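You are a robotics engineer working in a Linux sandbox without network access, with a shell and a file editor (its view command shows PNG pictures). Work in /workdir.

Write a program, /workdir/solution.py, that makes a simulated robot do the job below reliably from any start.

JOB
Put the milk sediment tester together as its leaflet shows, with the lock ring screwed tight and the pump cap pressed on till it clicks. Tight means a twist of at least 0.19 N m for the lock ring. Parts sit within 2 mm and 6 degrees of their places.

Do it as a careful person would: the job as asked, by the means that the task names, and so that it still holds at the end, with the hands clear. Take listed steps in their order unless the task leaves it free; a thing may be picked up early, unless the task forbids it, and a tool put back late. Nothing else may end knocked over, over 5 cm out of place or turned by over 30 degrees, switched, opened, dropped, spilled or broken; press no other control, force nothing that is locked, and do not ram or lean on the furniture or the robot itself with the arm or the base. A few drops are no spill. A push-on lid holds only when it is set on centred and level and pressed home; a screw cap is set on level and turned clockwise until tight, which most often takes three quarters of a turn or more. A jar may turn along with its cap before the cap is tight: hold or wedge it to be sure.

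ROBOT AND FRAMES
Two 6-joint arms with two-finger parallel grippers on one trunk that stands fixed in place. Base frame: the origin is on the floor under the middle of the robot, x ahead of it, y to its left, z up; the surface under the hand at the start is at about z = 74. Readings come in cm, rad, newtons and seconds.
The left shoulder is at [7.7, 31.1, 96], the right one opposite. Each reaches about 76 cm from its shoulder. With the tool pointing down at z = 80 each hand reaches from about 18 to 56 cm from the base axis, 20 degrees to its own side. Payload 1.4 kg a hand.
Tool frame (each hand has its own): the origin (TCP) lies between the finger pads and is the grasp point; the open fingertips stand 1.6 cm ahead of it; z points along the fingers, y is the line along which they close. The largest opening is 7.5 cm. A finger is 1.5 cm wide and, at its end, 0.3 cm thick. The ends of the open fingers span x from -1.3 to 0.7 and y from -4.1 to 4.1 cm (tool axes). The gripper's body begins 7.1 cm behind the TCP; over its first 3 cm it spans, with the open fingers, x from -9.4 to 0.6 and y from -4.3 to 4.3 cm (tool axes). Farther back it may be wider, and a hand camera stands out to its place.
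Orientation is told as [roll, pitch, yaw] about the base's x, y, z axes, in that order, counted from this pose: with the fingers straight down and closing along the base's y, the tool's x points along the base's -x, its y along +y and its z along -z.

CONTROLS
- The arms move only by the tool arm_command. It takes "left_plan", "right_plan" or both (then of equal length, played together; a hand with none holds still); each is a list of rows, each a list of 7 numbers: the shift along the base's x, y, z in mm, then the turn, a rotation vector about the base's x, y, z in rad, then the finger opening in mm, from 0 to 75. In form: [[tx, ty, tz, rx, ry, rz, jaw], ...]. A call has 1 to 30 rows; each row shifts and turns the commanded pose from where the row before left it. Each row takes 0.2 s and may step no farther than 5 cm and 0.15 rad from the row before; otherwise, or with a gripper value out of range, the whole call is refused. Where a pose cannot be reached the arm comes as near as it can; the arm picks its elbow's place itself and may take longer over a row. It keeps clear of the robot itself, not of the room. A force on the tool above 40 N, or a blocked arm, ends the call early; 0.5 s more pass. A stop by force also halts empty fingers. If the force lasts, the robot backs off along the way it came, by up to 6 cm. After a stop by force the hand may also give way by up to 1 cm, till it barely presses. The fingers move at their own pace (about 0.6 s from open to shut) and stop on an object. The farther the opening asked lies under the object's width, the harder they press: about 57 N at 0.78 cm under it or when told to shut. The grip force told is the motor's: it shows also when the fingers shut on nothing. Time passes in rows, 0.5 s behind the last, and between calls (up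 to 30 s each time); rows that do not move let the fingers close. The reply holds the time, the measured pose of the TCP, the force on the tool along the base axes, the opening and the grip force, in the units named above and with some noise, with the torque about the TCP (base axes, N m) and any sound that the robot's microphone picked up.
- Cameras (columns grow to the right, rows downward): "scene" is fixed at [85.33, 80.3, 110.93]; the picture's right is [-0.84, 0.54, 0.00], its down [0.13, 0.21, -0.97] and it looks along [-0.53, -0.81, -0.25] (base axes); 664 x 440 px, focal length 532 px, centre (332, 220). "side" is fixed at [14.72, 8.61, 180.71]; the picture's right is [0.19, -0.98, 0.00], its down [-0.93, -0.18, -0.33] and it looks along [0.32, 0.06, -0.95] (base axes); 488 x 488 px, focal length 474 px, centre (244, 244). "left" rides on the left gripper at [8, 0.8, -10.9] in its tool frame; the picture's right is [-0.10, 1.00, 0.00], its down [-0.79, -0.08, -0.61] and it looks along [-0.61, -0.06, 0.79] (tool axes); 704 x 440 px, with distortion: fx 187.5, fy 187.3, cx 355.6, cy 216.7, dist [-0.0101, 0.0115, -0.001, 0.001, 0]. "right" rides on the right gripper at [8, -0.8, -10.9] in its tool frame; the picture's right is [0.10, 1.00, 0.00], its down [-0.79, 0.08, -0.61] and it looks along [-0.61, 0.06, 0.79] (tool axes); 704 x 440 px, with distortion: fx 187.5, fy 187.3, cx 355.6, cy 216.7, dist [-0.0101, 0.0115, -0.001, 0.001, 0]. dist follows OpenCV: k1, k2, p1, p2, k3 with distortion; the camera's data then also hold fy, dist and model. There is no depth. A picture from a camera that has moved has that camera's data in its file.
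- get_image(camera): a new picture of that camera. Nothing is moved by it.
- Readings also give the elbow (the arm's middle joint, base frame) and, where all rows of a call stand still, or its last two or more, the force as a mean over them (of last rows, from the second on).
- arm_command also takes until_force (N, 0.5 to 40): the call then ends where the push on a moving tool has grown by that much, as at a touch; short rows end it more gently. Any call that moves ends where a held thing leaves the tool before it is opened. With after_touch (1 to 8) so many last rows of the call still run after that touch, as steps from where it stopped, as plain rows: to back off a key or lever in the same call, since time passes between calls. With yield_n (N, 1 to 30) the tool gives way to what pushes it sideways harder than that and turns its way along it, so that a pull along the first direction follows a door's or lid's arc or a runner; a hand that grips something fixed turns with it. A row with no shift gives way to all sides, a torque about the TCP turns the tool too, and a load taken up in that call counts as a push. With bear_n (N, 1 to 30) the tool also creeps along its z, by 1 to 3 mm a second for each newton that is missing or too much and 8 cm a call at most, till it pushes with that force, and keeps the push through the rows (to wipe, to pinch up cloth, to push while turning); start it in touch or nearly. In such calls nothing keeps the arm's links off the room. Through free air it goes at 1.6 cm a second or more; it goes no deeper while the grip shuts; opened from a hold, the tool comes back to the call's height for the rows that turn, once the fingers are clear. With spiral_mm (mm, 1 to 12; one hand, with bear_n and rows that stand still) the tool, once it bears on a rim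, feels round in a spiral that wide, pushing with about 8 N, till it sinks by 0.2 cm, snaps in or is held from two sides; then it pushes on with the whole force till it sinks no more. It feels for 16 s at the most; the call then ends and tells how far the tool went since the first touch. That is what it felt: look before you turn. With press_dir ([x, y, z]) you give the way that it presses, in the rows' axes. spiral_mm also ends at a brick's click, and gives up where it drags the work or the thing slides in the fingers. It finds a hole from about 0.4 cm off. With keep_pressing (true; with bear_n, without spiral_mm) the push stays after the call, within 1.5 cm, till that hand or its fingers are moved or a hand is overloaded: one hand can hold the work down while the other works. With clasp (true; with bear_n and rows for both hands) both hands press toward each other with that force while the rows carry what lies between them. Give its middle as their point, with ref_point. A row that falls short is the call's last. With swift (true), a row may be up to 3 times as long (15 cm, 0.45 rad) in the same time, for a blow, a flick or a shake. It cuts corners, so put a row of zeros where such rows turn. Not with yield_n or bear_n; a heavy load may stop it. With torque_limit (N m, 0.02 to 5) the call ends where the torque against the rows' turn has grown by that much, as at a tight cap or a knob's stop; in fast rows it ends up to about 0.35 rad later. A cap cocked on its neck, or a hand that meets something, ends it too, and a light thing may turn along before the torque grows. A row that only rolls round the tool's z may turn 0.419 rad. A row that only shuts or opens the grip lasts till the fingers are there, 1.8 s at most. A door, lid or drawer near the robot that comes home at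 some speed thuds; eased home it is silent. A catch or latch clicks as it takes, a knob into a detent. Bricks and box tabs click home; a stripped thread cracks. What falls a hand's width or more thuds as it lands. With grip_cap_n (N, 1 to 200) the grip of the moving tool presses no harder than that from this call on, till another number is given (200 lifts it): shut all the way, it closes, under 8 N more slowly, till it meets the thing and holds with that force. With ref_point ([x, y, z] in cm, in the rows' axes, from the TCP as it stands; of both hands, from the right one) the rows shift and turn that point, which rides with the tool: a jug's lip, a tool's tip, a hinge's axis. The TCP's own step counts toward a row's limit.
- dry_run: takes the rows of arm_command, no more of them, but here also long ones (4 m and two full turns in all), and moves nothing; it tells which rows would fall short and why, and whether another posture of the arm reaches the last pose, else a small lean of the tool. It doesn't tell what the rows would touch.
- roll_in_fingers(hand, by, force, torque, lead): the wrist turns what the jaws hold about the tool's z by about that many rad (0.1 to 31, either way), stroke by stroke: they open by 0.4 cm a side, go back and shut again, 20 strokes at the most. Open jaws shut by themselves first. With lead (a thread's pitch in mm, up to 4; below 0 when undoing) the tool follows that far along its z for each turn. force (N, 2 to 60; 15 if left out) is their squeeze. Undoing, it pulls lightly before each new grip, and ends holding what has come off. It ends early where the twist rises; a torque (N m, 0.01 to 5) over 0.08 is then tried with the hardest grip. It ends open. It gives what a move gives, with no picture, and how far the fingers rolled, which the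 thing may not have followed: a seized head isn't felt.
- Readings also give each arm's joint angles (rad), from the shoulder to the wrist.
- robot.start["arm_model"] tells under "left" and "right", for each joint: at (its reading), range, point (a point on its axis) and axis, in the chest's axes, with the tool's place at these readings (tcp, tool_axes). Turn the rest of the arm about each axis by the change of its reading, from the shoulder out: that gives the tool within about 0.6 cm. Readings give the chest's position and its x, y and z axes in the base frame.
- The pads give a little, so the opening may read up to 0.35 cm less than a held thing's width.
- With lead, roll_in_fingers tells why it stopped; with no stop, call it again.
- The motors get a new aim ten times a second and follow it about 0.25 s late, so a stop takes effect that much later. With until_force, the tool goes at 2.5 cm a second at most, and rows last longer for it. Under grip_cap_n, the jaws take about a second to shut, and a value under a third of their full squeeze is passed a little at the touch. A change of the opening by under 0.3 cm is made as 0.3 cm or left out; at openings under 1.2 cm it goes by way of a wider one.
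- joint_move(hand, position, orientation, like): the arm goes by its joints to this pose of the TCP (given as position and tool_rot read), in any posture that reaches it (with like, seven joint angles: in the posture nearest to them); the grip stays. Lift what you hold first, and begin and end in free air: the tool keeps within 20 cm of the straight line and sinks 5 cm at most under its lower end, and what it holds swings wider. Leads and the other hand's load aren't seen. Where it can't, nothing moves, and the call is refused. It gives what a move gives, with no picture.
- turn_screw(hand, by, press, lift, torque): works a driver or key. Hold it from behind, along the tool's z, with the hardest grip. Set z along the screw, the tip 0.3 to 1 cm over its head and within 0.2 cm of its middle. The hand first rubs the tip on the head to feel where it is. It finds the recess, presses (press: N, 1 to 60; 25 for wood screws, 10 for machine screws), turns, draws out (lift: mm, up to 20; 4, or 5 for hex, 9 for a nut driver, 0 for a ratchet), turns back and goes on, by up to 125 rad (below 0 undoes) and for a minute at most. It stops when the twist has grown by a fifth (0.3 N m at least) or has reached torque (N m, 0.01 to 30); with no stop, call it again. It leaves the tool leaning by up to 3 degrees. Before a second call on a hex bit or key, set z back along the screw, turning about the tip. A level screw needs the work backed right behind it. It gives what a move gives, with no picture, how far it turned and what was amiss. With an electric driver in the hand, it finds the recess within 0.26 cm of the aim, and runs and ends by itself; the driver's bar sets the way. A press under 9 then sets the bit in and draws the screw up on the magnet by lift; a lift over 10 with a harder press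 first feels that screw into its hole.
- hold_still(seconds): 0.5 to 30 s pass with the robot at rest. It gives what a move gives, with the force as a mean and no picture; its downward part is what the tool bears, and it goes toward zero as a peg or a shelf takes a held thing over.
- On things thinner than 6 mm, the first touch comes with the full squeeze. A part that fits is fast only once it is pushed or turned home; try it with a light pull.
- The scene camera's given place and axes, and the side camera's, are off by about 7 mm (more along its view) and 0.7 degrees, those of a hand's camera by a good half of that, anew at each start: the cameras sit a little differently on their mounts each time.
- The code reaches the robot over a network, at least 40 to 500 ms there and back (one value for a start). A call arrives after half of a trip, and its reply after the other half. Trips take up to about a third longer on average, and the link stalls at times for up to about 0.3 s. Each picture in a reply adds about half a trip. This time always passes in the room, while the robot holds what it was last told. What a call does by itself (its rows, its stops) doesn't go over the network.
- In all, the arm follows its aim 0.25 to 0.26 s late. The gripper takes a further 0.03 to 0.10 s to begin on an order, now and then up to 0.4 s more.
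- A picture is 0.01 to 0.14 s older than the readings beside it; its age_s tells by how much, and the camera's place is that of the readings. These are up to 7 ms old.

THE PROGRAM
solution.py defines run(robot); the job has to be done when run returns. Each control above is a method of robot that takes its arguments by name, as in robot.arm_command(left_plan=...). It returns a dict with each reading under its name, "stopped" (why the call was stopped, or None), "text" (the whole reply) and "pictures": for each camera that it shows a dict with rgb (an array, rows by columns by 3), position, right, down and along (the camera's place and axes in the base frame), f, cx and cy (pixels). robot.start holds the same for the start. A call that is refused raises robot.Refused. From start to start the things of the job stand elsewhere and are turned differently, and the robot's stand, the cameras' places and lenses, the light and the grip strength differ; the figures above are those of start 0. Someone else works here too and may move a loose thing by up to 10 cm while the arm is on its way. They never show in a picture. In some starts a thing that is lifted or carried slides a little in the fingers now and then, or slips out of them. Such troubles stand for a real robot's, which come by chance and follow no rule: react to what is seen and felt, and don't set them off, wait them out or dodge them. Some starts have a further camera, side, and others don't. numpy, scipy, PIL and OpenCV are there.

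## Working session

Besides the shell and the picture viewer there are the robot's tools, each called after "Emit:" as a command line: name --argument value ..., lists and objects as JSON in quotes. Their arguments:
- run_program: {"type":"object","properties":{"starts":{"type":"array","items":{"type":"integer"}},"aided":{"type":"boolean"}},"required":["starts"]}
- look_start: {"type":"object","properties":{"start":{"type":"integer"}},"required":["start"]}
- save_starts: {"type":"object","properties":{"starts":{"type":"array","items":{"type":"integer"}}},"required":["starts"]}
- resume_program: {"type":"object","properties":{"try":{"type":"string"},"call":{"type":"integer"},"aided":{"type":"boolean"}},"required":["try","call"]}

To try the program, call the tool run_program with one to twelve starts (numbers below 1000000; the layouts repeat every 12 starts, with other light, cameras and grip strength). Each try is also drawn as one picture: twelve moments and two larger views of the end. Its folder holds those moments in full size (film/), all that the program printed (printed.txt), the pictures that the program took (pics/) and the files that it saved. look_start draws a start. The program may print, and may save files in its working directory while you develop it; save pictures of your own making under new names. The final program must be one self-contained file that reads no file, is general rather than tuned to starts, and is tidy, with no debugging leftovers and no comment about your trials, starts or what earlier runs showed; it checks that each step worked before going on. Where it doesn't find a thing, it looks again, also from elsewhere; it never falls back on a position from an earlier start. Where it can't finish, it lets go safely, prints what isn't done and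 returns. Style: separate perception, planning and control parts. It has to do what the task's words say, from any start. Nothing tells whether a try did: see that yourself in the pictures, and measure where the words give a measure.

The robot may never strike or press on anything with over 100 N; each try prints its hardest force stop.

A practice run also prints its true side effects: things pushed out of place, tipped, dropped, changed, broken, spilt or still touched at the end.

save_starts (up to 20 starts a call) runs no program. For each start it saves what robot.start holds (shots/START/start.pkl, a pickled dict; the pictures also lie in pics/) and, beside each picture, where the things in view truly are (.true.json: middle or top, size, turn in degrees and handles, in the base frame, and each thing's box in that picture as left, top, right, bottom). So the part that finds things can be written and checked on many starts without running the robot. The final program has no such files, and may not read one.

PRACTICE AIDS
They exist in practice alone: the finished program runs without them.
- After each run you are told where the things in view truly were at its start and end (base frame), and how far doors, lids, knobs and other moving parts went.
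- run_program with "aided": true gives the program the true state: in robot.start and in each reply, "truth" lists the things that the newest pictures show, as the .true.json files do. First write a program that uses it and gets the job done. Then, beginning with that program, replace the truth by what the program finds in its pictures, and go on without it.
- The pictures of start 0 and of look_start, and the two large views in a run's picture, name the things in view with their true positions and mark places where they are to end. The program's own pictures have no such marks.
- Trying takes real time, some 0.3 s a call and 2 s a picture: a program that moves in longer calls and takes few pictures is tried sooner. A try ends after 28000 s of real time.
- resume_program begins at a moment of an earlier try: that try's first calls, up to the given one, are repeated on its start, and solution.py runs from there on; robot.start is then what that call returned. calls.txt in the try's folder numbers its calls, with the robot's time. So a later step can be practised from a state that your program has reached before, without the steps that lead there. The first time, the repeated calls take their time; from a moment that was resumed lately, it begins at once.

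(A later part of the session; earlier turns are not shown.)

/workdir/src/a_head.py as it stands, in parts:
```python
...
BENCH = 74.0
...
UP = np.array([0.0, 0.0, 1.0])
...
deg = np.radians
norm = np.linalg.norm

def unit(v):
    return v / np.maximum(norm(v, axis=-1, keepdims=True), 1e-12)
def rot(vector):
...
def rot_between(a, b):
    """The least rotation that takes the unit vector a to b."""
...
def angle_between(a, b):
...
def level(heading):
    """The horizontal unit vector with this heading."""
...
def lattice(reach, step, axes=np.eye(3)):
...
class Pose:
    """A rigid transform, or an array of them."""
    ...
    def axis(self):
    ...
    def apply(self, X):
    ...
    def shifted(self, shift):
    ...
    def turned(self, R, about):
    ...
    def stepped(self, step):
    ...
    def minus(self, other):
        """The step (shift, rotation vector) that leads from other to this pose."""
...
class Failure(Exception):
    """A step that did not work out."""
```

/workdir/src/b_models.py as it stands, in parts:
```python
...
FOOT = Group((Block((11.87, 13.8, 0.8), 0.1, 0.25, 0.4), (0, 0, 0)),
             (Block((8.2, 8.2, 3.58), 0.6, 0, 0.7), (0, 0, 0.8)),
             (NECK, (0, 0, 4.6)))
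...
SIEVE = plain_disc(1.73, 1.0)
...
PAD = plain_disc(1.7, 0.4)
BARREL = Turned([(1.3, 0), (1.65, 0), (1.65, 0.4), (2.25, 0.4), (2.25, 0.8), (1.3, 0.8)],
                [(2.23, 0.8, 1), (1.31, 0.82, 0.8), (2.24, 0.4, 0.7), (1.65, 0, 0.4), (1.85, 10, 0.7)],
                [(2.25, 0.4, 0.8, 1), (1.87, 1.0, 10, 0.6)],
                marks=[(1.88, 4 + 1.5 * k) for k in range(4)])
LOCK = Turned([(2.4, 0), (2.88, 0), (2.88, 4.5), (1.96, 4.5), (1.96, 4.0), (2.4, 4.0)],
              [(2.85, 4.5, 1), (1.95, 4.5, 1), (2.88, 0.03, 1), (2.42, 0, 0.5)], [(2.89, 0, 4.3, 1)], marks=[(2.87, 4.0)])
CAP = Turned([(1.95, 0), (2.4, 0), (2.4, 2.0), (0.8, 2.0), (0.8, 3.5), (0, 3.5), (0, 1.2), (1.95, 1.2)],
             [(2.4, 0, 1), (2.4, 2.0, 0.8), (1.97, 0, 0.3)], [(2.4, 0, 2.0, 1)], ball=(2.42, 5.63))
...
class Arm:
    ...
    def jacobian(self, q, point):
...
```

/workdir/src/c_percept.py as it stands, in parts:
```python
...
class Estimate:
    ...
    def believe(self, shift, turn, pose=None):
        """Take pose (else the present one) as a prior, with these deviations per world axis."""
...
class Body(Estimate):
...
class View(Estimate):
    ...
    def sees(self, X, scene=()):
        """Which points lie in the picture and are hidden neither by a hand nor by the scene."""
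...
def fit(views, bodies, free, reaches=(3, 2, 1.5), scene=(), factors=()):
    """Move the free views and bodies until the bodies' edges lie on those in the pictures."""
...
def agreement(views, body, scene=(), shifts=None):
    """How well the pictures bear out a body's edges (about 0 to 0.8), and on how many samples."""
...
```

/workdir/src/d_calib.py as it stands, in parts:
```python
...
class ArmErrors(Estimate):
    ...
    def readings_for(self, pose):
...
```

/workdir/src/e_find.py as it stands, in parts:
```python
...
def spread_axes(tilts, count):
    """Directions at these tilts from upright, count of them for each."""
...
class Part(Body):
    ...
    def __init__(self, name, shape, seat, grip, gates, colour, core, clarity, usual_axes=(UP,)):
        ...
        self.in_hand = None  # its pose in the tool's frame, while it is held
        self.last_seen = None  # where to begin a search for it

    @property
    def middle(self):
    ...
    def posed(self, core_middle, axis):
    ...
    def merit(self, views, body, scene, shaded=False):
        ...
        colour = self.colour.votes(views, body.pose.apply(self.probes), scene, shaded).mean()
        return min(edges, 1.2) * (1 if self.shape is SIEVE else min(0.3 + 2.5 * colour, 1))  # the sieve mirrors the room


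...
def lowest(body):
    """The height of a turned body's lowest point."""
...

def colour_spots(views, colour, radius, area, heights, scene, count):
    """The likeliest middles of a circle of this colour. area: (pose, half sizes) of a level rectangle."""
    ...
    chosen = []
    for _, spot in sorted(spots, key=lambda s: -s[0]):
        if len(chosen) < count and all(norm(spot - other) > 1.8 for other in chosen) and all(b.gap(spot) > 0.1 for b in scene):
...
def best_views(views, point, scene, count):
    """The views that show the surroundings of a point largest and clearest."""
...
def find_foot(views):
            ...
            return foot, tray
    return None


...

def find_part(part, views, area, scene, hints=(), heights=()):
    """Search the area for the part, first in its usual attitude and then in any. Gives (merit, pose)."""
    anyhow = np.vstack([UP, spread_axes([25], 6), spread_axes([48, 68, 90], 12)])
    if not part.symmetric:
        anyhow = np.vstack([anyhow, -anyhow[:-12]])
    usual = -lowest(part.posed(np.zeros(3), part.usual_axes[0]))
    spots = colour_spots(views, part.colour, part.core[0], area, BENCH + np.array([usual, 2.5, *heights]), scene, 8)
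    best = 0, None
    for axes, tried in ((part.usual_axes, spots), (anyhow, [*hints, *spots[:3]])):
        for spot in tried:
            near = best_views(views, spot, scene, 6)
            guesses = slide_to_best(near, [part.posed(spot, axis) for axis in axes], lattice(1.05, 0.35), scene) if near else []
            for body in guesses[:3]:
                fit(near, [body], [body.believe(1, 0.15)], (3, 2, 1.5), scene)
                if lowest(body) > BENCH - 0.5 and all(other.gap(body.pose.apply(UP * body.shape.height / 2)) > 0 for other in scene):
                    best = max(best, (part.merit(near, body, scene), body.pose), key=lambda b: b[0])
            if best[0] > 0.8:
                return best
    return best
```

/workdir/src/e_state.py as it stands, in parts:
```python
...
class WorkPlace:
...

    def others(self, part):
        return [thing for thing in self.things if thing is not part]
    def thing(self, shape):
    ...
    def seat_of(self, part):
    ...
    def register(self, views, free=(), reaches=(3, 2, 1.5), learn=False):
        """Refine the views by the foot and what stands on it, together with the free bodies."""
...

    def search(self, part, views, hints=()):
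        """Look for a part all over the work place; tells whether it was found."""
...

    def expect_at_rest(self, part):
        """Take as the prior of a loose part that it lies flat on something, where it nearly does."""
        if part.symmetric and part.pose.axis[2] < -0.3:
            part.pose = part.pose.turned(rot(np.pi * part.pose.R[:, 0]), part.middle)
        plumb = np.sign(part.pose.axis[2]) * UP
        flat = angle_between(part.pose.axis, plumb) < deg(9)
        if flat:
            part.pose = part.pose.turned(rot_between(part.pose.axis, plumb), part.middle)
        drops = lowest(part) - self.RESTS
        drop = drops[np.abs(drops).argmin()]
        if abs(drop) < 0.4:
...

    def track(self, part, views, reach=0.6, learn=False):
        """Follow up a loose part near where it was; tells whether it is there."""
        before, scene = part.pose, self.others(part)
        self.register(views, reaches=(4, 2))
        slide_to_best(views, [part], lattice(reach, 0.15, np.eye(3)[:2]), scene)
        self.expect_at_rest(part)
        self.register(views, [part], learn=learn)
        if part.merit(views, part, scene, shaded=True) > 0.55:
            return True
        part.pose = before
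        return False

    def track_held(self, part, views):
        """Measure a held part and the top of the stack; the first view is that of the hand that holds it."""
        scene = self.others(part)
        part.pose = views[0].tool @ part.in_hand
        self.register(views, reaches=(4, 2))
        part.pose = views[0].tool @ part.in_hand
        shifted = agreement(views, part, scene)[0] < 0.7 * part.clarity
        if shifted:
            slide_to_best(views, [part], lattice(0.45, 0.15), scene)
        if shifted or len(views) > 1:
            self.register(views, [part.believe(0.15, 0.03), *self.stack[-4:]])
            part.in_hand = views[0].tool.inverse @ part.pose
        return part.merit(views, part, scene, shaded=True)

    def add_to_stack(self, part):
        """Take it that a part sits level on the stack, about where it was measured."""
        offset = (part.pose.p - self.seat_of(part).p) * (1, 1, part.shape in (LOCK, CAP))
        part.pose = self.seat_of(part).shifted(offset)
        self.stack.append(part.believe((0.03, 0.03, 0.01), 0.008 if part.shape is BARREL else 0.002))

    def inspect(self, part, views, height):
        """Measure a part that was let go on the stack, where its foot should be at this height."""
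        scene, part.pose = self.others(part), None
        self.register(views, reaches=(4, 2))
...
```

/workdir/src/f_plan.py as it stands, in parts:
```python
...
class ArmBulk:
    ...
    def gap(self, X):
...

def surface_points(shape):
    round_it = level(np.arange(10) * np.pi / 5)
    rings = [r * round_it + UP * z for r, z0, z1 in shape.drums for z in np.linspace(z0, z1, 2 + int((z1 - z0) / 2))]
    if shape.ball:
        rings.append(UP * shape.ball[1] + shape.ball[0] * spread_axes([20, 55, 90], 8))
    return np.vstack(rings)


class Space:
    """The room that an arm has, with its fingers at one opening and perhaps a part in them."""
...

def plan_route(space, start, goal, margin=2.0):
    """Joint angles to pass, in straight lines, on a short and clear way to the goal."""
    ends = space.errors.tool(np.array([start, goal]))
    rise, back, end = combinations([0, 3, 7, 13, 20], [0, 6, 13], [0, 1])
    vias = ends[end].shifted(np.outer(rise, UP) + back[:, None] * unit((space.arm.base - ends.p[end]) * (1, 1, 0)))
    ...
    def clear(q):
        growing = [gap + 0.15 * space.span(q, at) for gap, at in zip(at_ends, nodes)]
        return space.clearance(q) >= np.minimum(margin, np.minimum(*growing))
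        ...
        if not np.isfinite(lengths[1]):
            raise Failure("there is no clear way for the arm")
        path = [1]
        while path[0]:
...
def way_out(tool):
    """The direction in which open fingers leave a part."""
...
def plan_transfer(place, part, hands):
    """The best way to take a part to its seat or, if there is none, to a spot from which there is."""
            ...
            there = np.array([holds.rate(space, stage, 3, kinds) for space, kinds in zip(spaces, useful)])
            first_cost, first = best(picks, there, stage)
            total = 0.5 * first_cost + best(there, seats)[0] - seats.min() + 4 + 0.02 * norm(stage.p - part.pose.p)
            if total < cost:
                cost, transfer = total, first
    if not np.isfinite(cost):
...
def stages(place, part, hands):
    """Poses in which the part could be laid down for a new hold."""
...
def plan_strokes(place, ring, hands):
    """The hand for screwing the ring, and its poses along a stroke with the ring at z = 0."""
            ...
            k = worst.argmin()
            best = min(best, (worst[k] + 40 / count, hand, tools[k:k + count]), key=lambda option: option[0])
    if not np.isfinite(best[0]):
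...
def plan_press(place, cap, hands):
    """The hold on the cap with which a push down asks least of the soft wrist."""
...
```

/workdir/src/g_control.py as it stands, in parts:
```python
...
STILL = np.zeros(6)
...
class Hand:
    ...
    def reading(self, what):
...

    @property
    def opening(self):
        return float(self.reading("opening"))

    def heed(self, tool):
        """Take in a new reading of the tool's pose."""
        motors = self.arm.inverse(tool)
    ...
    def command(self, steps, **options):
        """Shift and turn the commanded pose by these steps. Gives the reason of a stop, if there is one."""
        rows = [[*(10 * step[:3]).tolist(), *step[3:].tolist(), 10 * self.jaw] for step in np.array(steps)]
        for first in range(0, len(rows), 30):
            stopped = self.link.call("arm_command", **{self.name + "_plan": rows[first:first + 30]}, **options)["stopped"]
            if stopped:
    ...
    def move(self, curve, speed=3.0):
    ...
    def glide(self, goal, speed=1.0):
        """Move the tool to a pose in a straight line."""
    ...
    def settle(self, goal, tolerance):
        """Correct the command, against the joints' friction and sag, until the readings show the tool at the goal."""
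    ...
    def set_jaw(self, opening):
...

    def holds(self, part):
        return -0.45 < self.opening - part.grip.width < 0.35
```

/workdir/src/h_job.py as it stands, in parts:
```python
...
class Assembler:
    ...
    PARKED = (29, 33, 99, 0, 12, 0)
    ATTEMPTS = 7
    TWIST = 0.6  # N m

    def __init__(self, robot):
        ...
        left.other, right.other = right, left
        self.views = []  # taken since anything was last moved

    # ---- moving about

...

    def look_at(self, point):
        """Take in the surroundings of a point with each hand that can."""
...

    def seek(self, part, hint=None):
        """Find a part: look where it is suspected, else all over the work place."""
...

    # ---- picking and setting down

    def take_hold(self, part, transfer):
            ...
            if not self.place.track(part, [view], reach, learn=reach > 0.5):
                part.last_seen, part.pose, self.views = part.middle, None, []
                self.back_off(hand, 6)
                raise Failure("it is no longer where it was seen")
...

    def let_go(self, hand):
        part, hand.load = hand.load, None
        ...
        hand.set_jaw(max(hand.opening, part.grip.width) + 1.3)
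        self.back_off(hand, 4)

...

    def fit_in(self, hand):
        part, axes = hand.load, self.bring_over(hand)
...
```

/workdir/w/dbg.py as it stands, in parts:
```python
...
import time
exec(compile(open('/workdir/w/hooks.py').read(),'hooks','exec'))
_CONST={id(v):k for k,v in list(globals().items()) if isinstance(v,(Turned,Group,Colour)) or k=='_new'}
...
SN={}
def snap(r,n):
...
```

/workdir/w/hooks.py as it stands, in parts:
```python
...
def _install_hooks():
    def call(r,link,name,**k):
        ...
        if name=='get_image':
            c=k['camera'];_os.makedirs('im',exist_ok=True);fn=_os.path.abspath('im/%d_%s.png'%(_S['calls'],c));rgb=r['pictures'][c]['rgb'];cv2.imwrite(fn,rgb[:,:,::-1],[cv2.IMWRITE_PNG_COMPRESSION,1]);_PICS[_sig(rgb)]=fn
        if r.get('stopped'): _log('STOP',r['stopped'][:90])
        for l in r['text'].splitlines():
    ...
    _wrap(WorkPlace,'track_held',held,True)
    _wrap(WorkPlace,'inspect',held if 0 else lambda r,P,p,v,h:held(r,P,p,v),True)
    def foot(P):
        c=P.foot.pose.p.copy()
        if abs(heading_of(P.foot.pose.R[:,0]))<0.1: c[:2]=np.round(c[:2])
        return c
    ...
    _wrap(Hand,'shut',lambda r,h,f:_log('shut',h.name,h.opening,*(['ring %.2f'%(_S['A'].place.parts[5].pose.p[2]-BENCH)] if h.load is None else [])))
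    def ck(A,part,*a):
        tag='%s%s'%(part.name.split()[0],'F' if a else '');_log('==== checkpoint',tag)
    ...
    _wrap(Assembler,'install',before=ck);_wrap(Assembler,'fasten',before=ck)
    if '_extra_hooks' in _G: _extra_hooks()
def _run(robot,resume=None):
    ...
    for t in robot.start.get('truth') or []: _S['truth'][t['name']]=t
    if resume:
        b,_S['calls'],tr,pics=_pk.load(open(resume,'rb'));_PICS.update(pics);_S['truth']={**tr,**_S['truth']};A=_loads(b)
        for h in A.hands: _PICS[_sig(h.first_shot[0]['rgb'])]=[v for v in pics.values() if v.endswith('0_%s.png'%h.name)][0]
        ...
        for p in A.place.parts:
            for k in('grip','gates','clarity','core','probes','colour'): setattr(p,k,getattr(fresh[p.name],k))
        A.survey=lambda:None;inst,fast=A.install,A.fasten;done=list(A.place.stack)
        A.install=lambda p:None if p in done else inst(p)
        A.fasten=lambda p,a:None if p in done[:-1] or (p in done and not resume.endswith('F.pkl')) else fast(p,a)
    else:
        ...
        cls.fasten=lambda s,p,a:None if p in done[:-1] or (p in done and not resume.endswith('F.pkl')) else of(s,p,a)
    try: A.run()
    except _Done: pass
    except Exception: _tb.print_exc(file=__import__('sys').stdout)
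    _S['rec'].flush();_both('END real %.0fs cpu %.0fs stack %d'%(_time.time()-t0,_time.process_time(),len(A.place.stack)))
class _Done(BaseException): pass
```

```bash
cd /workdir/w; export OMP_NUM_THREADS=1 OPENBLAS_NUM_THREADS=1; python3 - <<'E'
from ed import *
# ---------- perception
sub('e_find','''        self.last_seen = None  # where to begin a search for it
''','''        self.last_seen = None  # where to begin a search for it
        self.to_fasten = shape in (LOCK, CAP)
''')
sub('e_find','''        return min(edges, 1.2) * (1 if self.shape is SIEVE else min(0.3 + 2.5 * colour, 1))  # the sieve mirrors the room
''','''        return edges * (1 if self.shape is SIEVE else min(0.3 + 2.5 * colour, 1))  # the sieve mirrors the room

    def matches(self, views, poses, shifts, scene, freedom, shaded=True):
        """Slide and fit the part from each of the poses; gives (merit, pose) for the most promising outcomes."""
        peaks = []
        for pose in poses:
            score = agreement(views, Body(self.shape, pose), scene, shifts)[0]
            for _ in range(3):
                k = score.argmax()
                peaks.append((score[k], Body(self.shape, pose.shifted(shifts[k]))))
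                score[norm(shifts - shifts[k], axis=1) < 0.55] = -1
        bodies = [body for _, body in sorted(peaks, key=first, reverse=True)[:4]]
        for body in bodies:
            fit(views, [body], [body.believe(*freedom)], (3, 2, 1.5), scene)
        return [(self.merit(views, body, scene, shaded), body.pose) for body in bodies]
''')
sub('a_head','''def unit(v):''','''def first(pair):
    return pair[0]


def unit(v):''')
between('e_find','def find_part(','', '''def find_part(part, views, area, scene, hints=(), heights=()):
    """Search the area for the part, first in its usual attitude and then in any. Gives (merit, pose)."""
    anyhow = np.vstack([UP, spread_axes([25], 6), spread_axes([48, 68, 90], 12)])
    if not part.symmetric:
        anyhow = np.vstack([anyhow, -anyhow[:-12]])
    usual = -lowest(part.posed(np.zeros(3), part.usual_axes[0]))
    spots = colour_spots(views, part.colour, part.core[0], area, BENCH + np.array([usual, 2.5, *heights]), scene, 8)
    solids = [thing for thing in scene if thing.shape is FOOT or thing.shape not in [gate.mate for gate in part.gates]]

    def possible(pose):
        body = Body(part.shape, pose)
        return lowest(body) > BENCH - 0.5 and all(thing.gap(pose.apply(UP * part.shape.height / 2)) > 0 for thing in solids)

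    best = 0, None
    for axes, tried in ((part.usual_axes, spots), (anyhow, [*hints, *spots[:3]])):
        for spot in tried:
            near = best_views(views, spot, scene, 6)
            poses = [part.posed(spot, axis).pose for axis in axes if near]
            found = part.matches(near, poses, lattice(1.05, 0.35), scene, (1, 0.15), shaded=False)
            best = max([best, *(match for match in found if possible(match[1]))], key=first)
            if best[0] > 0.8:
                return best
    return best
''')
sub('e_find',"key=lambda s: -s[0])","key=first, reverse=True)")
between('e_state','    def search(','    def expect_at_rest','''    def search(self, part, views):
        """Look for a part all over the work place. Gives the best match, which it takes if that is sure."""
        scene = [thing for thing in (*self.others(part), self.leaflet) if thing is not None]
        hints, heights = [], []
        if part.last_seen is not None:
            hints, heights = [part.last_seen], [5.2, part.seat + part.core[1]]
        elif part.shape is SIEVE:
            hints = self.tray.pose.apply([(x, 0, 2.2) for x in (0, 2, -2, 3.5, -3.5)])
        merit, pose = find_part(part, views, self.area, scene, hints, heights)
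        part.pose = pose if merit > self.SURE else None
        return merit, pose

    def lose(self, part):
        """Note that a part is not where it was thought to be, nor is anything that stood on it."""
        for lost in self.stack[self.stack.index(part):] if part in self.stack else [part]:
            lost.last_seen, lost.pose = lost.middle, None
        self.stack = [member for member in self.stack if member.pose is not None]

    def presence(self, part, view):
        """How clearly a view shows a part about where it is thought to be; None if the view can't tell."""
        scene = self.others(part)
        if norm(view.pose.p - part.middle) > 35 or view.sees(part.pose.apply(surface_points(part.shape)), scene).mean() < 0.8:
            return None
        return agreement([view], part, scene, lattice(0.6, 0.15))[0].max() / part.clarity

''')
between('e_state','    def track(self','    def add_to_stack','''    def track(self, part, views, reach=0.6, learn=False):
        """Follow up a loose part near where it was; tells whether it is there."""
        before, scene = part.pose, self.others(part)
        self.register(views, reaches=(4, 2))
        shifts = (lattice(reach, 0.15, np.eye(3)[:2]) + lattice(0.3, 0.15, [UP])[:, None]).reshape(-1, 3)
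        found = part.matches(views, [part.pose], shifts, scene, (0.3, 0.01))
        part.pose = max(found, key=lambda match: match[0] - 0.1 * norm(match[1].p - before.p))[1]
        if part.symmetric and part.pose.axis[2] < -0.3:
            part.pose = part.pose.turned(rot(np.pi * part.pose.R[:, 0]), part.middle)
        self.register(views, [self.expect_at_rest(part)], learn=learn)
        if part.merit(views, part, scene, shaded=True) > 0.5:
            return True
        part.pose = before
        return False

    def track_held(self, part, views):
        """Measure a held part and the top of the stack; the first view is that of the hand that holds it."""
        scene = self.others(part)
        part.pose = views[0].tool @ part.in_hand
        self.register(views, reaches=(4, 2))
        tool = views[0].tool
        part.pose = tool @ part.in_hand
        merit = part.merit(views, part, scene, shaded=True)
        slid = False
        if merit < 0.8:
            swung = [part.pose.turned(rot(angle * tool.R[:, 1]), tool.apply(UP)) for angle in deg([0, 8, -8, 17, -17, 28, -28])]
            better, pose = max(part.matches(views, swung, lattice(1.4, 0.2, tool.R.T[::2]), scene, (0.15, 0.04)), key=first)
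            slid = better > merit + 0.15
            part.pose = pose if slid else part.pose
        if slid or len(views) > 1:
            self.register(views, [part.believe(0.15, 0.03), *self.stack[-4:]])
            part.in_hand = views[0].tool.inverse @ part.pose
        return part.merit(views, part, scene, shaded=True)

''')
between('e_state','    def expect_at_rest','    def track(self','''    def expect_at_rest(self, part):
        """Take as the prior of a loose part that it lies flat on something, where it nearly does."""
        plumb = np.sign(part.pose.axis[2]) * UP
        flat = angle_between(part.pose.axis, plumb) < deg(9)
        pose = part.pose.turned(rot_between(part.pose.axis, plumb), part.middle) if flat else part.pose
        drops = lowest(Body(part.shape, pose)) - self.RESTS
        drop = drops[np.abs(drops).argmin()] if np.abs(drops).min() < 0.5 else 0
        return part.believe((0.5, 0.5, 0.03 if drop and flat else 0.1), 0.004 if flat else 0.04, pose.shifted(-drop * UP))

''')
between('e_state','    def inspect(','','''    def inspect(self, part, views):
        """Measure a part that was let go on the stack; gives the merit of the best match."""
        scene, part.pose = self.others(part), None
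        self.register(views, reaches=(4, 2))
        poses = [Pose(self.seat_of(part).p + 0.5 * UP, rot_between(UP, axis)) for axis in (UP, *spread_axes([12], 6))]
        shifts = (lattice(0.3, 0.15, np.eye(3)[:2]) + lattice(0.6, 0.15, [UP])[:, None]).reshape(-1, 3)
        merit, part.pose = max(part.matches(views, poses, shifts, scene, (0.15, 0.05)), key=first)
        self.register(views, [part.believe(0.15, 0.03), *self.stack[-4:]], (2, 1.5))
        return merit

    def fault_of(self, part):
        """What is wrong with the way a part sits on the stack, if anything."""
        offset = part.pose.p - self.seat_of(part).p
        if offset[2] > {LOCK: 0.85, CAP: 0.4}.get(part.shape, 0.15) or angle_between(part.pose.axis, UP) > deg(4.5):
            return "it does not sit properly"
        if norm(offset[:2]) > {PAD: 0.3, BARREL: 0.22, LOCK: 0.22, CAP: 0.35}.get(part.shape, 0.16):
            return "it is off centre"
        return None
''')
# ---------- planning
between('f_plan','def surface_points','class Space','')
sub('e_find','def colour_spots(','''def surface_points(shape):
    round_it = level(np.arange(10) * np.pi / 5)
    rings = [r * round_it + UP * z for r, z0, z1 in shape.drums for z in np.linspace(z0, z1, 2 + int((z1 - z0) / 2))]
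    if shape.ball:
        rings.append(UP * shape.ball[1] + shape.ball[0] * spread_axes([20, 55, 90], 8))
    return np.vstack(rings)


def colour_spots(''')
sub('f_plan','def plan_route(space, start, goal, margin=2.0):\n    """Joint angles to pass, in straight lines, on a short and clear way to the goal."""',
'''def plan_route(space, start, goal):
    """Joint angles to pass, in straight lines, on a short way to the goal that is as clear as can be had."""
    for margin, growth in ((2.0, 0.15), (1.5, 0.06), (0.7, 0.0)):
        route = route_with(space, start, goal, margin, growth)
        if route is not None:
            return route
    raise Failure("there is no clear way for the arm")


def route_with(space, start, goal, margin, growth):
    """A route that keeps the margin, or near its ends gains clearance at this rate; None if there is none."""''')
sub('f_plan','gap + 0.15 * space.span','gap + growth * space.span')
sub('f_plan','''            raise Failure("there is no clear way for the arm")
        path''','''            return None
        path''')
sub('f_plan','[0, 3, 7, 13, 20], [0, 6, 13], [0, 1]','[0, 3, 7, 13, 20], [0, 3, 7, 13], [0, 1]')
s=open('/workdir/src/f_plan.py').read().replace('key=lambda option: option[0]','key=first').replace('first_cost, first = best','cost_there, staging = best').replace('0.5 * first_cost','0.5 * cost_there').replace('total, first','total, staging');open('/workdir/src/f_plan.py','w').write(s)
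s=open('/workdir/src/g_control.py').read().replace('for first in range(0, len(rows), 30)','for k in range(0, len(rows), 30)').replace('rows[first:first + 30]','rows[k:k + 30]');open('/workdir/src/g_control.py','w').write(s)
sub('g_control','''    def holds(self, part):''','''    def twist(self, axis_point):
        """The torque on the tool about an upright axis through this point, in N m."""
        lever = (self.pose.p - axis_point) / 100
        return (self.reading("ft_torque") + np.cross(lever, self.reading("wrist_force")))[2]

    def holds(self, part):''')
# ---------- job
between('h_job','    def seek(','    # ---- picking','''    def seek(self, part):
        """Find a part: look where it is suspected, else all over the work place."""
        place, visited, suspect = self.place, [], part.last_seen
        if suspect is not None and part is place.next_part and norm((suspect - place.foot.pose.p)[:2]) < 8:
            self.views = []
            self.look_at(place.seat_of(part).p + UP)
            if len(self.views) > 1 and self.take_stock(part, self.views) is None or part.pose is not None:
                return
        regions = list(place.foot.pose.apply(np.add(self.REGIONS, self.random.uniform(-2, 2, 3) * (1, 1, 0))))
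        while True:
            if self.views:
                merit, pose = place.search(part, self.views[-14:])
                if part.pose is not None:
                    return
                suspect = pose.apply(UP * part.core[1]) if merit > 0.45 and len(visited) < 10 else None
            if suspect is None or any(norm(suspect - point) < 4 for point in visited):
                if not regions:
                    raise Failure("it was not found")
                suspect = regions.pop(0)
            visited.append(suspect)
            self.look_at(suspect)

''')
sub('h_job','''    ATTEMPTS = 7
    TWIST = 0.6  # N m
''','''    REGIONS = [(-8, 0, 1), (-3, -20, 1), (-3, 20, 1), (8, -10, 1), (8, 10, 1), (-14, -14, 1), (-14, 14, 1), (0, -33, 1), (0, 33, 1)]
    PATIENCE = 12  # setbacks in a row
    TWIST = 0.45  # N m beyond the joints' friction: well over the 0.19 that is asked for
''')
sub('h_job','''        self.views = []  # taken since anything was last moved
''','''        self.views = []  # taken since anything was last moved
        self.random = np.random.default_rng(0)  # varies the viewpoints of repeated searches
''')
sub('e_state','''    def others(self, part):''','''    @property
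    def next_part(self):
        """The part that is to be fitted or fastened next; None when the tester is complete."""
        return next((part for part in self.parts if part not in self.stack or part.to_fasten), None)

    def others(self, part):''')
sub('h_job','''                part.last_seen, part.pose, self.views = part.middle, None, []
''','''                self.lose(part)
''')
sub('h_job','''    def look_at(self, point):''','''    def lose(self, part):
        self.place.lose(part)
        self.views = []

    def look_at(self, point):''')
between('h_job','    def fit_in(','', '''    def take_stock(self, part, views):
        """See how a part has come to sit on the stack, and count it in if all is well. Else gives the fault."""
        if self.place.inspect(part, views) < 0.5:
            self.place.lose(part)
            return "it is not on the tester"
        fault = self.place.fault_of(part)
        if fault is None:
            self.place.add_to_stack(part)
        return fault

    def fit_in(self, hand):
        part, axes = hand.load, self.bring_over(hand)
        for gate in part.gates:
            axes = self.pass_gate(hand, gate, axes)
        self.let_go(hand)
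        fault = self.take_stock(part, [self.look(hand), hand.other.view()])
        if fault:
            raise Failure(fault)

    # ---- fastening

    def wind_up(self, hand, arc, axis_point, twist):
        """Follow an arc in small steps until the twist, measured at rest, is reached; tells whether it was."""
        for leg in zip(arc, arc[1:]):
            if hand.command(hand.steps(np.array(leg), 1.5) + [STILL] * 3):
                break
            if hand.twist(axis_point) > twist:
                return True
        return False

    def screw(self, ring):
        """Turn the ring clockwise, stroke by stroke, until it is down and tight."""
        hand, stroke = plan_strokes(self.place, ring, self.hands)
        self.park(hand.other)
        hand.set_jaw(7.5)
        start = stroke[0].shifted(UP * (ring.pose.p[2] - BENCH))
        self.travel(hand, start.shifted(6 * way_out(start)))
        snug = False
        for count in range(round(500 / len(stroke.p))):
            view, friction = self.look(hand), min(abs(hand.twist(ring.pose.p)), 0.25)
            self.place.register([view], reaches=(4, 2))
            self.place.register([view], [ring.believe((0.03, 0.03, 0.2), 0.01)], learn=count == 0)
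            height = ring.pose.p[2] - self.place.foot.pose.p[2]
            hand.settle(hand.pose.stepped(stroke[0].shifted(UP * height).minus(view.tool)), (0.12, 0.12, 0.2))
            arc = hand.errors.readings_for(stroke.shifted(UP * (height - 0.1)))
            hand.shut(30)
            if not hand.holds(ring):
                break
            if not snug and height > ring.seat + 0.04:
                snug = bool(hand.command(hand.steps(arc, 1.5), torque_limit=self.TWIST))
            else:
                snug, ring.to_fasten = False, not self.wind_up(hand, arc, ring.pose.p, self.TWIST + friction)
            hand.set_jaw(7.5)
            if not ring.to_fasten:
                break
            hand.move(arc[norm(arc - hand.joints, axis=1).argmin()::-1], 2.0)
        hand.set_jaw(7.5)
        self.back_off(hand, 6)
        if ring.to_fasten or height > ring.seat + 0.3:
            ring.to_fasten = True
            self.lose(ring)
            raise Failure("it is not down and tight")

    def press(self, cap):
        """Take the cap by its collar and push it straight down until it clicks, by setting the command beyond it."""
        transfer = plan_press(self.place, cap, self.hands)
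        self.take_hold(cap, transfer)
        hand, heard, force = transfer.hand, len(self.link.sounds), 0
        joints = hand.joints
        give = -0.01 * hand.arm.jacobian(joints + hand.errors.values[:6], cap.pose.p)[2] / hand.arm.STIFFNESS
        for push in range(7, 29, 3):
            stopped = hand.command(hand.steps(joints + np.outer([force, push], give), 0.8) + [STILL] * 3)
            force = 0 if stopped else push
            if stopped or len(self.link.sounds) > heard:
                break
        if force:
            hand.command(hand.steps(joints + np.outer([force, 0], give), 1.5) + [STILL] * 2)
        self.let_go(hand, 7)
        cap.to_fasten = not any("snap" in sound or "click" in sound for sound in self.link.sounds[heard:])
        if cap.to_fasten:
            self.lose(cap)
            raise Failure("it did not click")

    # ---- the sequence

    def free_hands(self):
        """Lay down what a hand still holds, and note what one has lost."""
        for hand in self.hands:
            part = hand.load
            if part is not None and hand.holds(part):
                hand.glide(hand.pose.shifted(3 * UP))
                self.set_down(hand, list(stages(self.place, part, [hand])))
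            elif part is not None:
                self.let_go(hand)
                self.lose(part)
                part.last_seen[2] = BENCH + 1.5

    def advance(self):
        """Take the next step, from whatever state the work is in."""
        self.free_hands()
        lost, part = [part for part in self.place.parts if part.pose is None], self.place.next_part
        if lost:
            self.seek(lost[0])
        elif part in self.place.stack:
            (self.screw if part.shape is LOCK else self.press)(part)
        else:
            transfer = plan_transfer(self.place, part, self.hands)
            self.pick(part, transfer)
            if transfer.stage is None:
                self.fit_in(transfer.hand)
            else:
                self.set_down(transfer.hand, [transfer.stage])

    def assemble(self):
        steps = dict.fromkeys(self.place.parts, 0)
        while (part := self.place.next_part) is not None and steps[part] < self.PATIENCE:
            steps[part] += 1
            try:
                self.advance()
            except Failure as failure:
                print(f"{part.name}: {failure}")

    def withdraw(self):
        for action in (self.free_hands, *(functools.partial(self.park, hand) for hand in self.hands * 2)):
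            try:
                action()
            except Failure as failure:
                print(f"while withdrawing: {failure}")

    def run(self):
        try:
            self.survey()
            self.assemble()
        except Failure as failure:
            print(failure)
        self.withdraw()
        undone = [part.name for part in self.place.parts if part not in self.place.stack or part.to_fasten]
        print("Not done: " + ", ".join(undone) if undone else "The tester is assembled.")


def run(robot):
    Assembler(robot).run()
''')
sub('h_job','def let_go(self, hand):','def let_go(self, hand, distance=4):')
sub('h_job','self.back_off(hand, 4)','self.back_off(hand, distance)')
sub('h_job','PATIENCE = 12  # setbacks in a row','PATIENCE = 20  # steps for one part')
# ---------- hooks
H='/workdir/w/hooks.py'
sub(H,"lambda r,P,p,v,h:held(r,P,p,v)","lambda r,P,p,v:held(r,P,p,v)")
between(H,'    def ck(A','    if \'_extra_hooks\'','''    def ck(A):
        part=A.place.next_part;tag='%s%s'%(part.name.split()[0],'F' if part in A.place.stack else '');_log('==== checkpoint',tag)
        open('ck_%d.pkl'%_S['calls'],'wb').write(_pk.dumps((_dumps(A),_S['calls'],_S['truth'],_PICS)))
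    _wrap(Assembler,'advance',before=ck)
    _wrap(Assembler,'wind_up',lambda r,A,h,arc,p,t:_log('wind_up',r,'need %.2f'%t,'got %.2f'%h.twist(p)))
''')
between(H,"        A.survey=lambda:None","    else:\n        _os.makedirs","        Assembler.survey=lambda s:None\n")
between(H,"    if resume:\n        _d=","    try: A.run()","")
sub(H,"getattr(fresh[p.name],k))\n","getattr(fresh[p.name],k))\n            p.__dict__.setdefault('to_fasten',p.shape in(LOCK,CAP))\n        A.__dict__.setdefault('random',np.random.default_rng(0))\n")
sub(H,"    _S['rec'].flush();","""    if _S['truth'] and A.place.foot is not None:
        _both('TRUE off',*['%s %s'%(p.name[:4],np.round((np.array(_S['truth'][p.name]['centre'])-UP*(p.shape.height/2+p.seat)-_S['foot'](A.place))*10).astype(int)) for p in A.place.parts if p.name in _S['truth']])
    _S['rec'].flush();""")
sub(H,"        c=P.foot.pose.p.copy()\n","        c=P.foot.pose.p.copy();c[2]=74\n")
E
cat > t32.py <<'E'
from dbg import *
# re-run snapshots of one kind: est - true
run=sys.argv[1];snap(run,1)
for n,s in SN[run].items():
    if s[1] not in sys.argv[2].split(',') or (len(sys.argv)>3 and not int(sys.argv[3])<=n<=int(sys.argv[4])): continue
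    P,a,k,T=snap(run,n);refresh(P);part,views=a[:2];t=time.time()
    if s[1] in('inspect','search'): a=a[:2]
    r=getattr(P,s[1])(*a,**k)
    pres=' '.join('%s %.2f'%(p.name[:4],x) for p in P.parts if p is not part and p.pose is not None and p not in P.stack for x in [P.presence(p,views[0])] if x is not None)
    print(n,s[1],part.name[:6],len(views),r if s[1]=='track' else '','%.2f'%part.merit(views,part,P.others(part),True),((part.middle-T[part.name]['centre'])*10).round(1),'%.1fs'%(time.time()-t),pres)
E
python3 t32.py 028_start5 track,inspect; python3 t32.py 028_start5 track_held 22 25;python3 t32.py 028_start5 track_held 41 43; python3 t32.py 026_start3 track,inspect 60 120
```

```text
1 track tester 1 True 1.29 [ 2.2  1.1 -3. ] 0.4s 
2 track tester 1 True 1.28 [-0.5 -0.6  1.6] 0.3s 
3 track tester 1 True 1.08 [-0.1 -0.8  1.2] 0.3s 
4 track tester 1 True 1.12 [-0.3 -1.   1.2] 0.3s 
5 track tester 1 True 1.05 [-0.4 -1.1  1.1] 0.3s 
15 inspect tester 2  1.06 [ 0.1 -0.4 -0. ] 0.7s 
16 track lock r 1 True 0.86 [-1.6 -1.7  5.8] 0.3s 
17 track lock r 1 True 0.71 [-2.5 -1.2  5.3] 0.3s 
18 track lock r 1 True 0.88 [ 0.4 -3.   2.5] 0.3s 
19 track lock r 1 True 0.67 [ 3.9 -7.9  1.5] 0.3s 
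20 track lock r 1 True 0.79 [-1.3 -1.5  2.7] 0.3s 
21 track lock r 1 True 0.80 [-0.5 -1.7  2.9] 0.3s 
37 inspect lock r 2  0.78 [ 0.1 -0.1 -0.6] 0.6s pump 1.21
38 track pump c 1 True 0.94 [-3.4  0.7  0.7] 0.2s 
39 track pump c 1 True 1.17 [-3.8  1.2  0.1] 0.2s 
40 track pump c 1 True 0.99 [-3.5  0.8 -0.5] 0.2s 
45 inspect pump c 2  0.90 [ 1.  -0.7 -0.4] 0.5s 
46 track pump c 1 True 1.01 [ 3.  -2.1 -1.2] 0.3s 
47 track pump c 1 True 1.08 [ 3.  -2.4 -1. ] 0.3s 
48 track pump c 1 True 1.13 [ 2.3 -1.8 -0.5] 0.4s 
22 track_held lock r 1  0.82 [-0.2 -1.6  4.3] 0.4s 
23 track_held lock r 2  0.57 [ 3.9  1.  -0.8] 0.6s 
24 track_held lock r 2  0.75 [ 1.5  0.3 -1.2] 0.7s 
25 track_held lock r 2  0.65 [ 3.4 -1.6 -1.1] 0.7s 
41 track_held pump c 1  0.97 [-2.6  0.  -2.6] 0.3s 
42 track_held pump c 2  0.78 [ 5.8  2.2 -0.4] 0.6s 
43 track_held pump c 2  0.67 [ 5.1  2.6 -0.5] 0.7s 
62 inspect drain  2  1.25 [-0.7  0.9  0.6] 0.5s siev 0.95 filt 0.91
63 track sieve  1 True 1.20 [0.5 4.1 0.2] 0.3s seal 1.02 filt 0.97
64 track sieve  1 True 1.17 [0.3 3.5 0.2] 0.2s seal 1.02 filt 0.94
65 track sieve  1 True 1.08 [-0.6  5.6  0.4] 0.3s seal 1.01 filt 0.83
66 track sieve  1 True 1.11 [0.7 4.6 0.3] 0.2s seal 1.05 filt 0.87
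67 track sieve  1 True 1.13 [-0.3  5.5  0.4] 0.3s seal 0.99 filt 0.85
79 inspect sieve  2  0.99 [0.1 0.8 0.2] 0.4s filt 0.93
80 track seal r 1 True 1.15 [-0.9  1.4  0.1] 0.3s filt 0.94
81 track seal r 1 False -0.01 [-36.  -56.6   0.1] 0.3s filt 0.83
83 track seal r 1 True 1.12 [-1.3  0.5 -0. ] 0.3s 
84 track seal r 1 True 1.13 [-1.3  0.7  0.1] 0.2s 
85 track seal r 1 True 1.07 [-0.8  0.4  0.2] 0.2s 
86 track seal r 1 True 1.08 [-0.8  0.6  0.1] 0.2s 
105 inspect seal r 2  1.12 [-0.4 -0.3  0. ] 0.5s test 1.20
106 track filter 1 True 0.93 [ 0.8  0.7 -0.2] 0.3s 
107 track filter 1 True 0.93 [ 1.8  0.4 -0.2] 0.3s 
108 track filter 1 True 0.65 [-1.2  0.9 -0.2] 0.2s 
109 track filter 1 True 0.78 [-0.7  0.3 -0.2] 0.2s 
110 track filter 1 True 0.65 [-1.   0.7 -0.1] 0.2s 
120 inspect filter 2  0.97 [-0.4  0.4 -0.5] 0.5s 
```

```bash
cd /workdir; ls; ls src w; wc -l src/*; cat w/build.sh; ls runs | tail -20
```

```text
__pycache__
pics
runs
shots
solution.py
src
start0
w
src:
a_head.py
b_models.py
c_percept.py
d_calib.py
e_find.py
e_state.py
f_plan.py
g_control.py
h_job.py

w:
__pycache__
a.png
b.png
build.sh
cache
dbg.py
dev.py
ed.py
fing.py
fitk.py
geo1.py
geo2.py
hooks.py
kba.py
kin.py
lib.py
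mech.py
mont.py
o1.txt
o2.txt
off.py
ortho.py
plot.py
reg.py
right.png
scene.png
sfm.py
side.png
t1.py
t10.py
t11.py
t12.py
t13.py
t14.py
t15.py
t16.py
t17.py
t2.py
t20.py
t21.py
t22.py
t23.py
t24.py
t25.py
t26.py
t27.py
t28.py
t29.py
t3.py
t30.py
t31.py
t32.py
t4.py
t5.py
t6.py
t7.py
t8.py
t9.py
x1.py
x2.py
x_funnel.py
x_press.py
x_twist.py
   148 src/a_head.py
   353 src/b_models.py
   225 src/c_percept.py
   178 src/d_calib.py
   217 src/e_find.py
   163 src/e_state.py
   309 src/f_plan.py
   189 src/g_control.py
   373 src/h_job.py
  2155 total
#!/bin/bash
# build.sh final | dev [resume checkpoint] [extra file]
cd /workdir
cat src/*.py > solution.py
if [ "$1" = dev ]; then
  cat w/hooks.py >> solution.py
  [ -n "$3" ] && cat "$3" >> solution.py
  if [ -n "$2" ]; then echo "def run(robot): _run(robot,'$2')" >> solution.py; else echo "def run(robot): _run(robot)" >> solution.py; fi
fi
python3 -m py_compile solution.py
020_start3
020_start4
020_start5
020_start6
020_start7
020_start8
020_start9
021_start1
021_start6
021_start9
022_start5
023_start5
024_start5
025_start5
026_start3
026_start5
027_start3
028_start5
029_start5
030_start5
```

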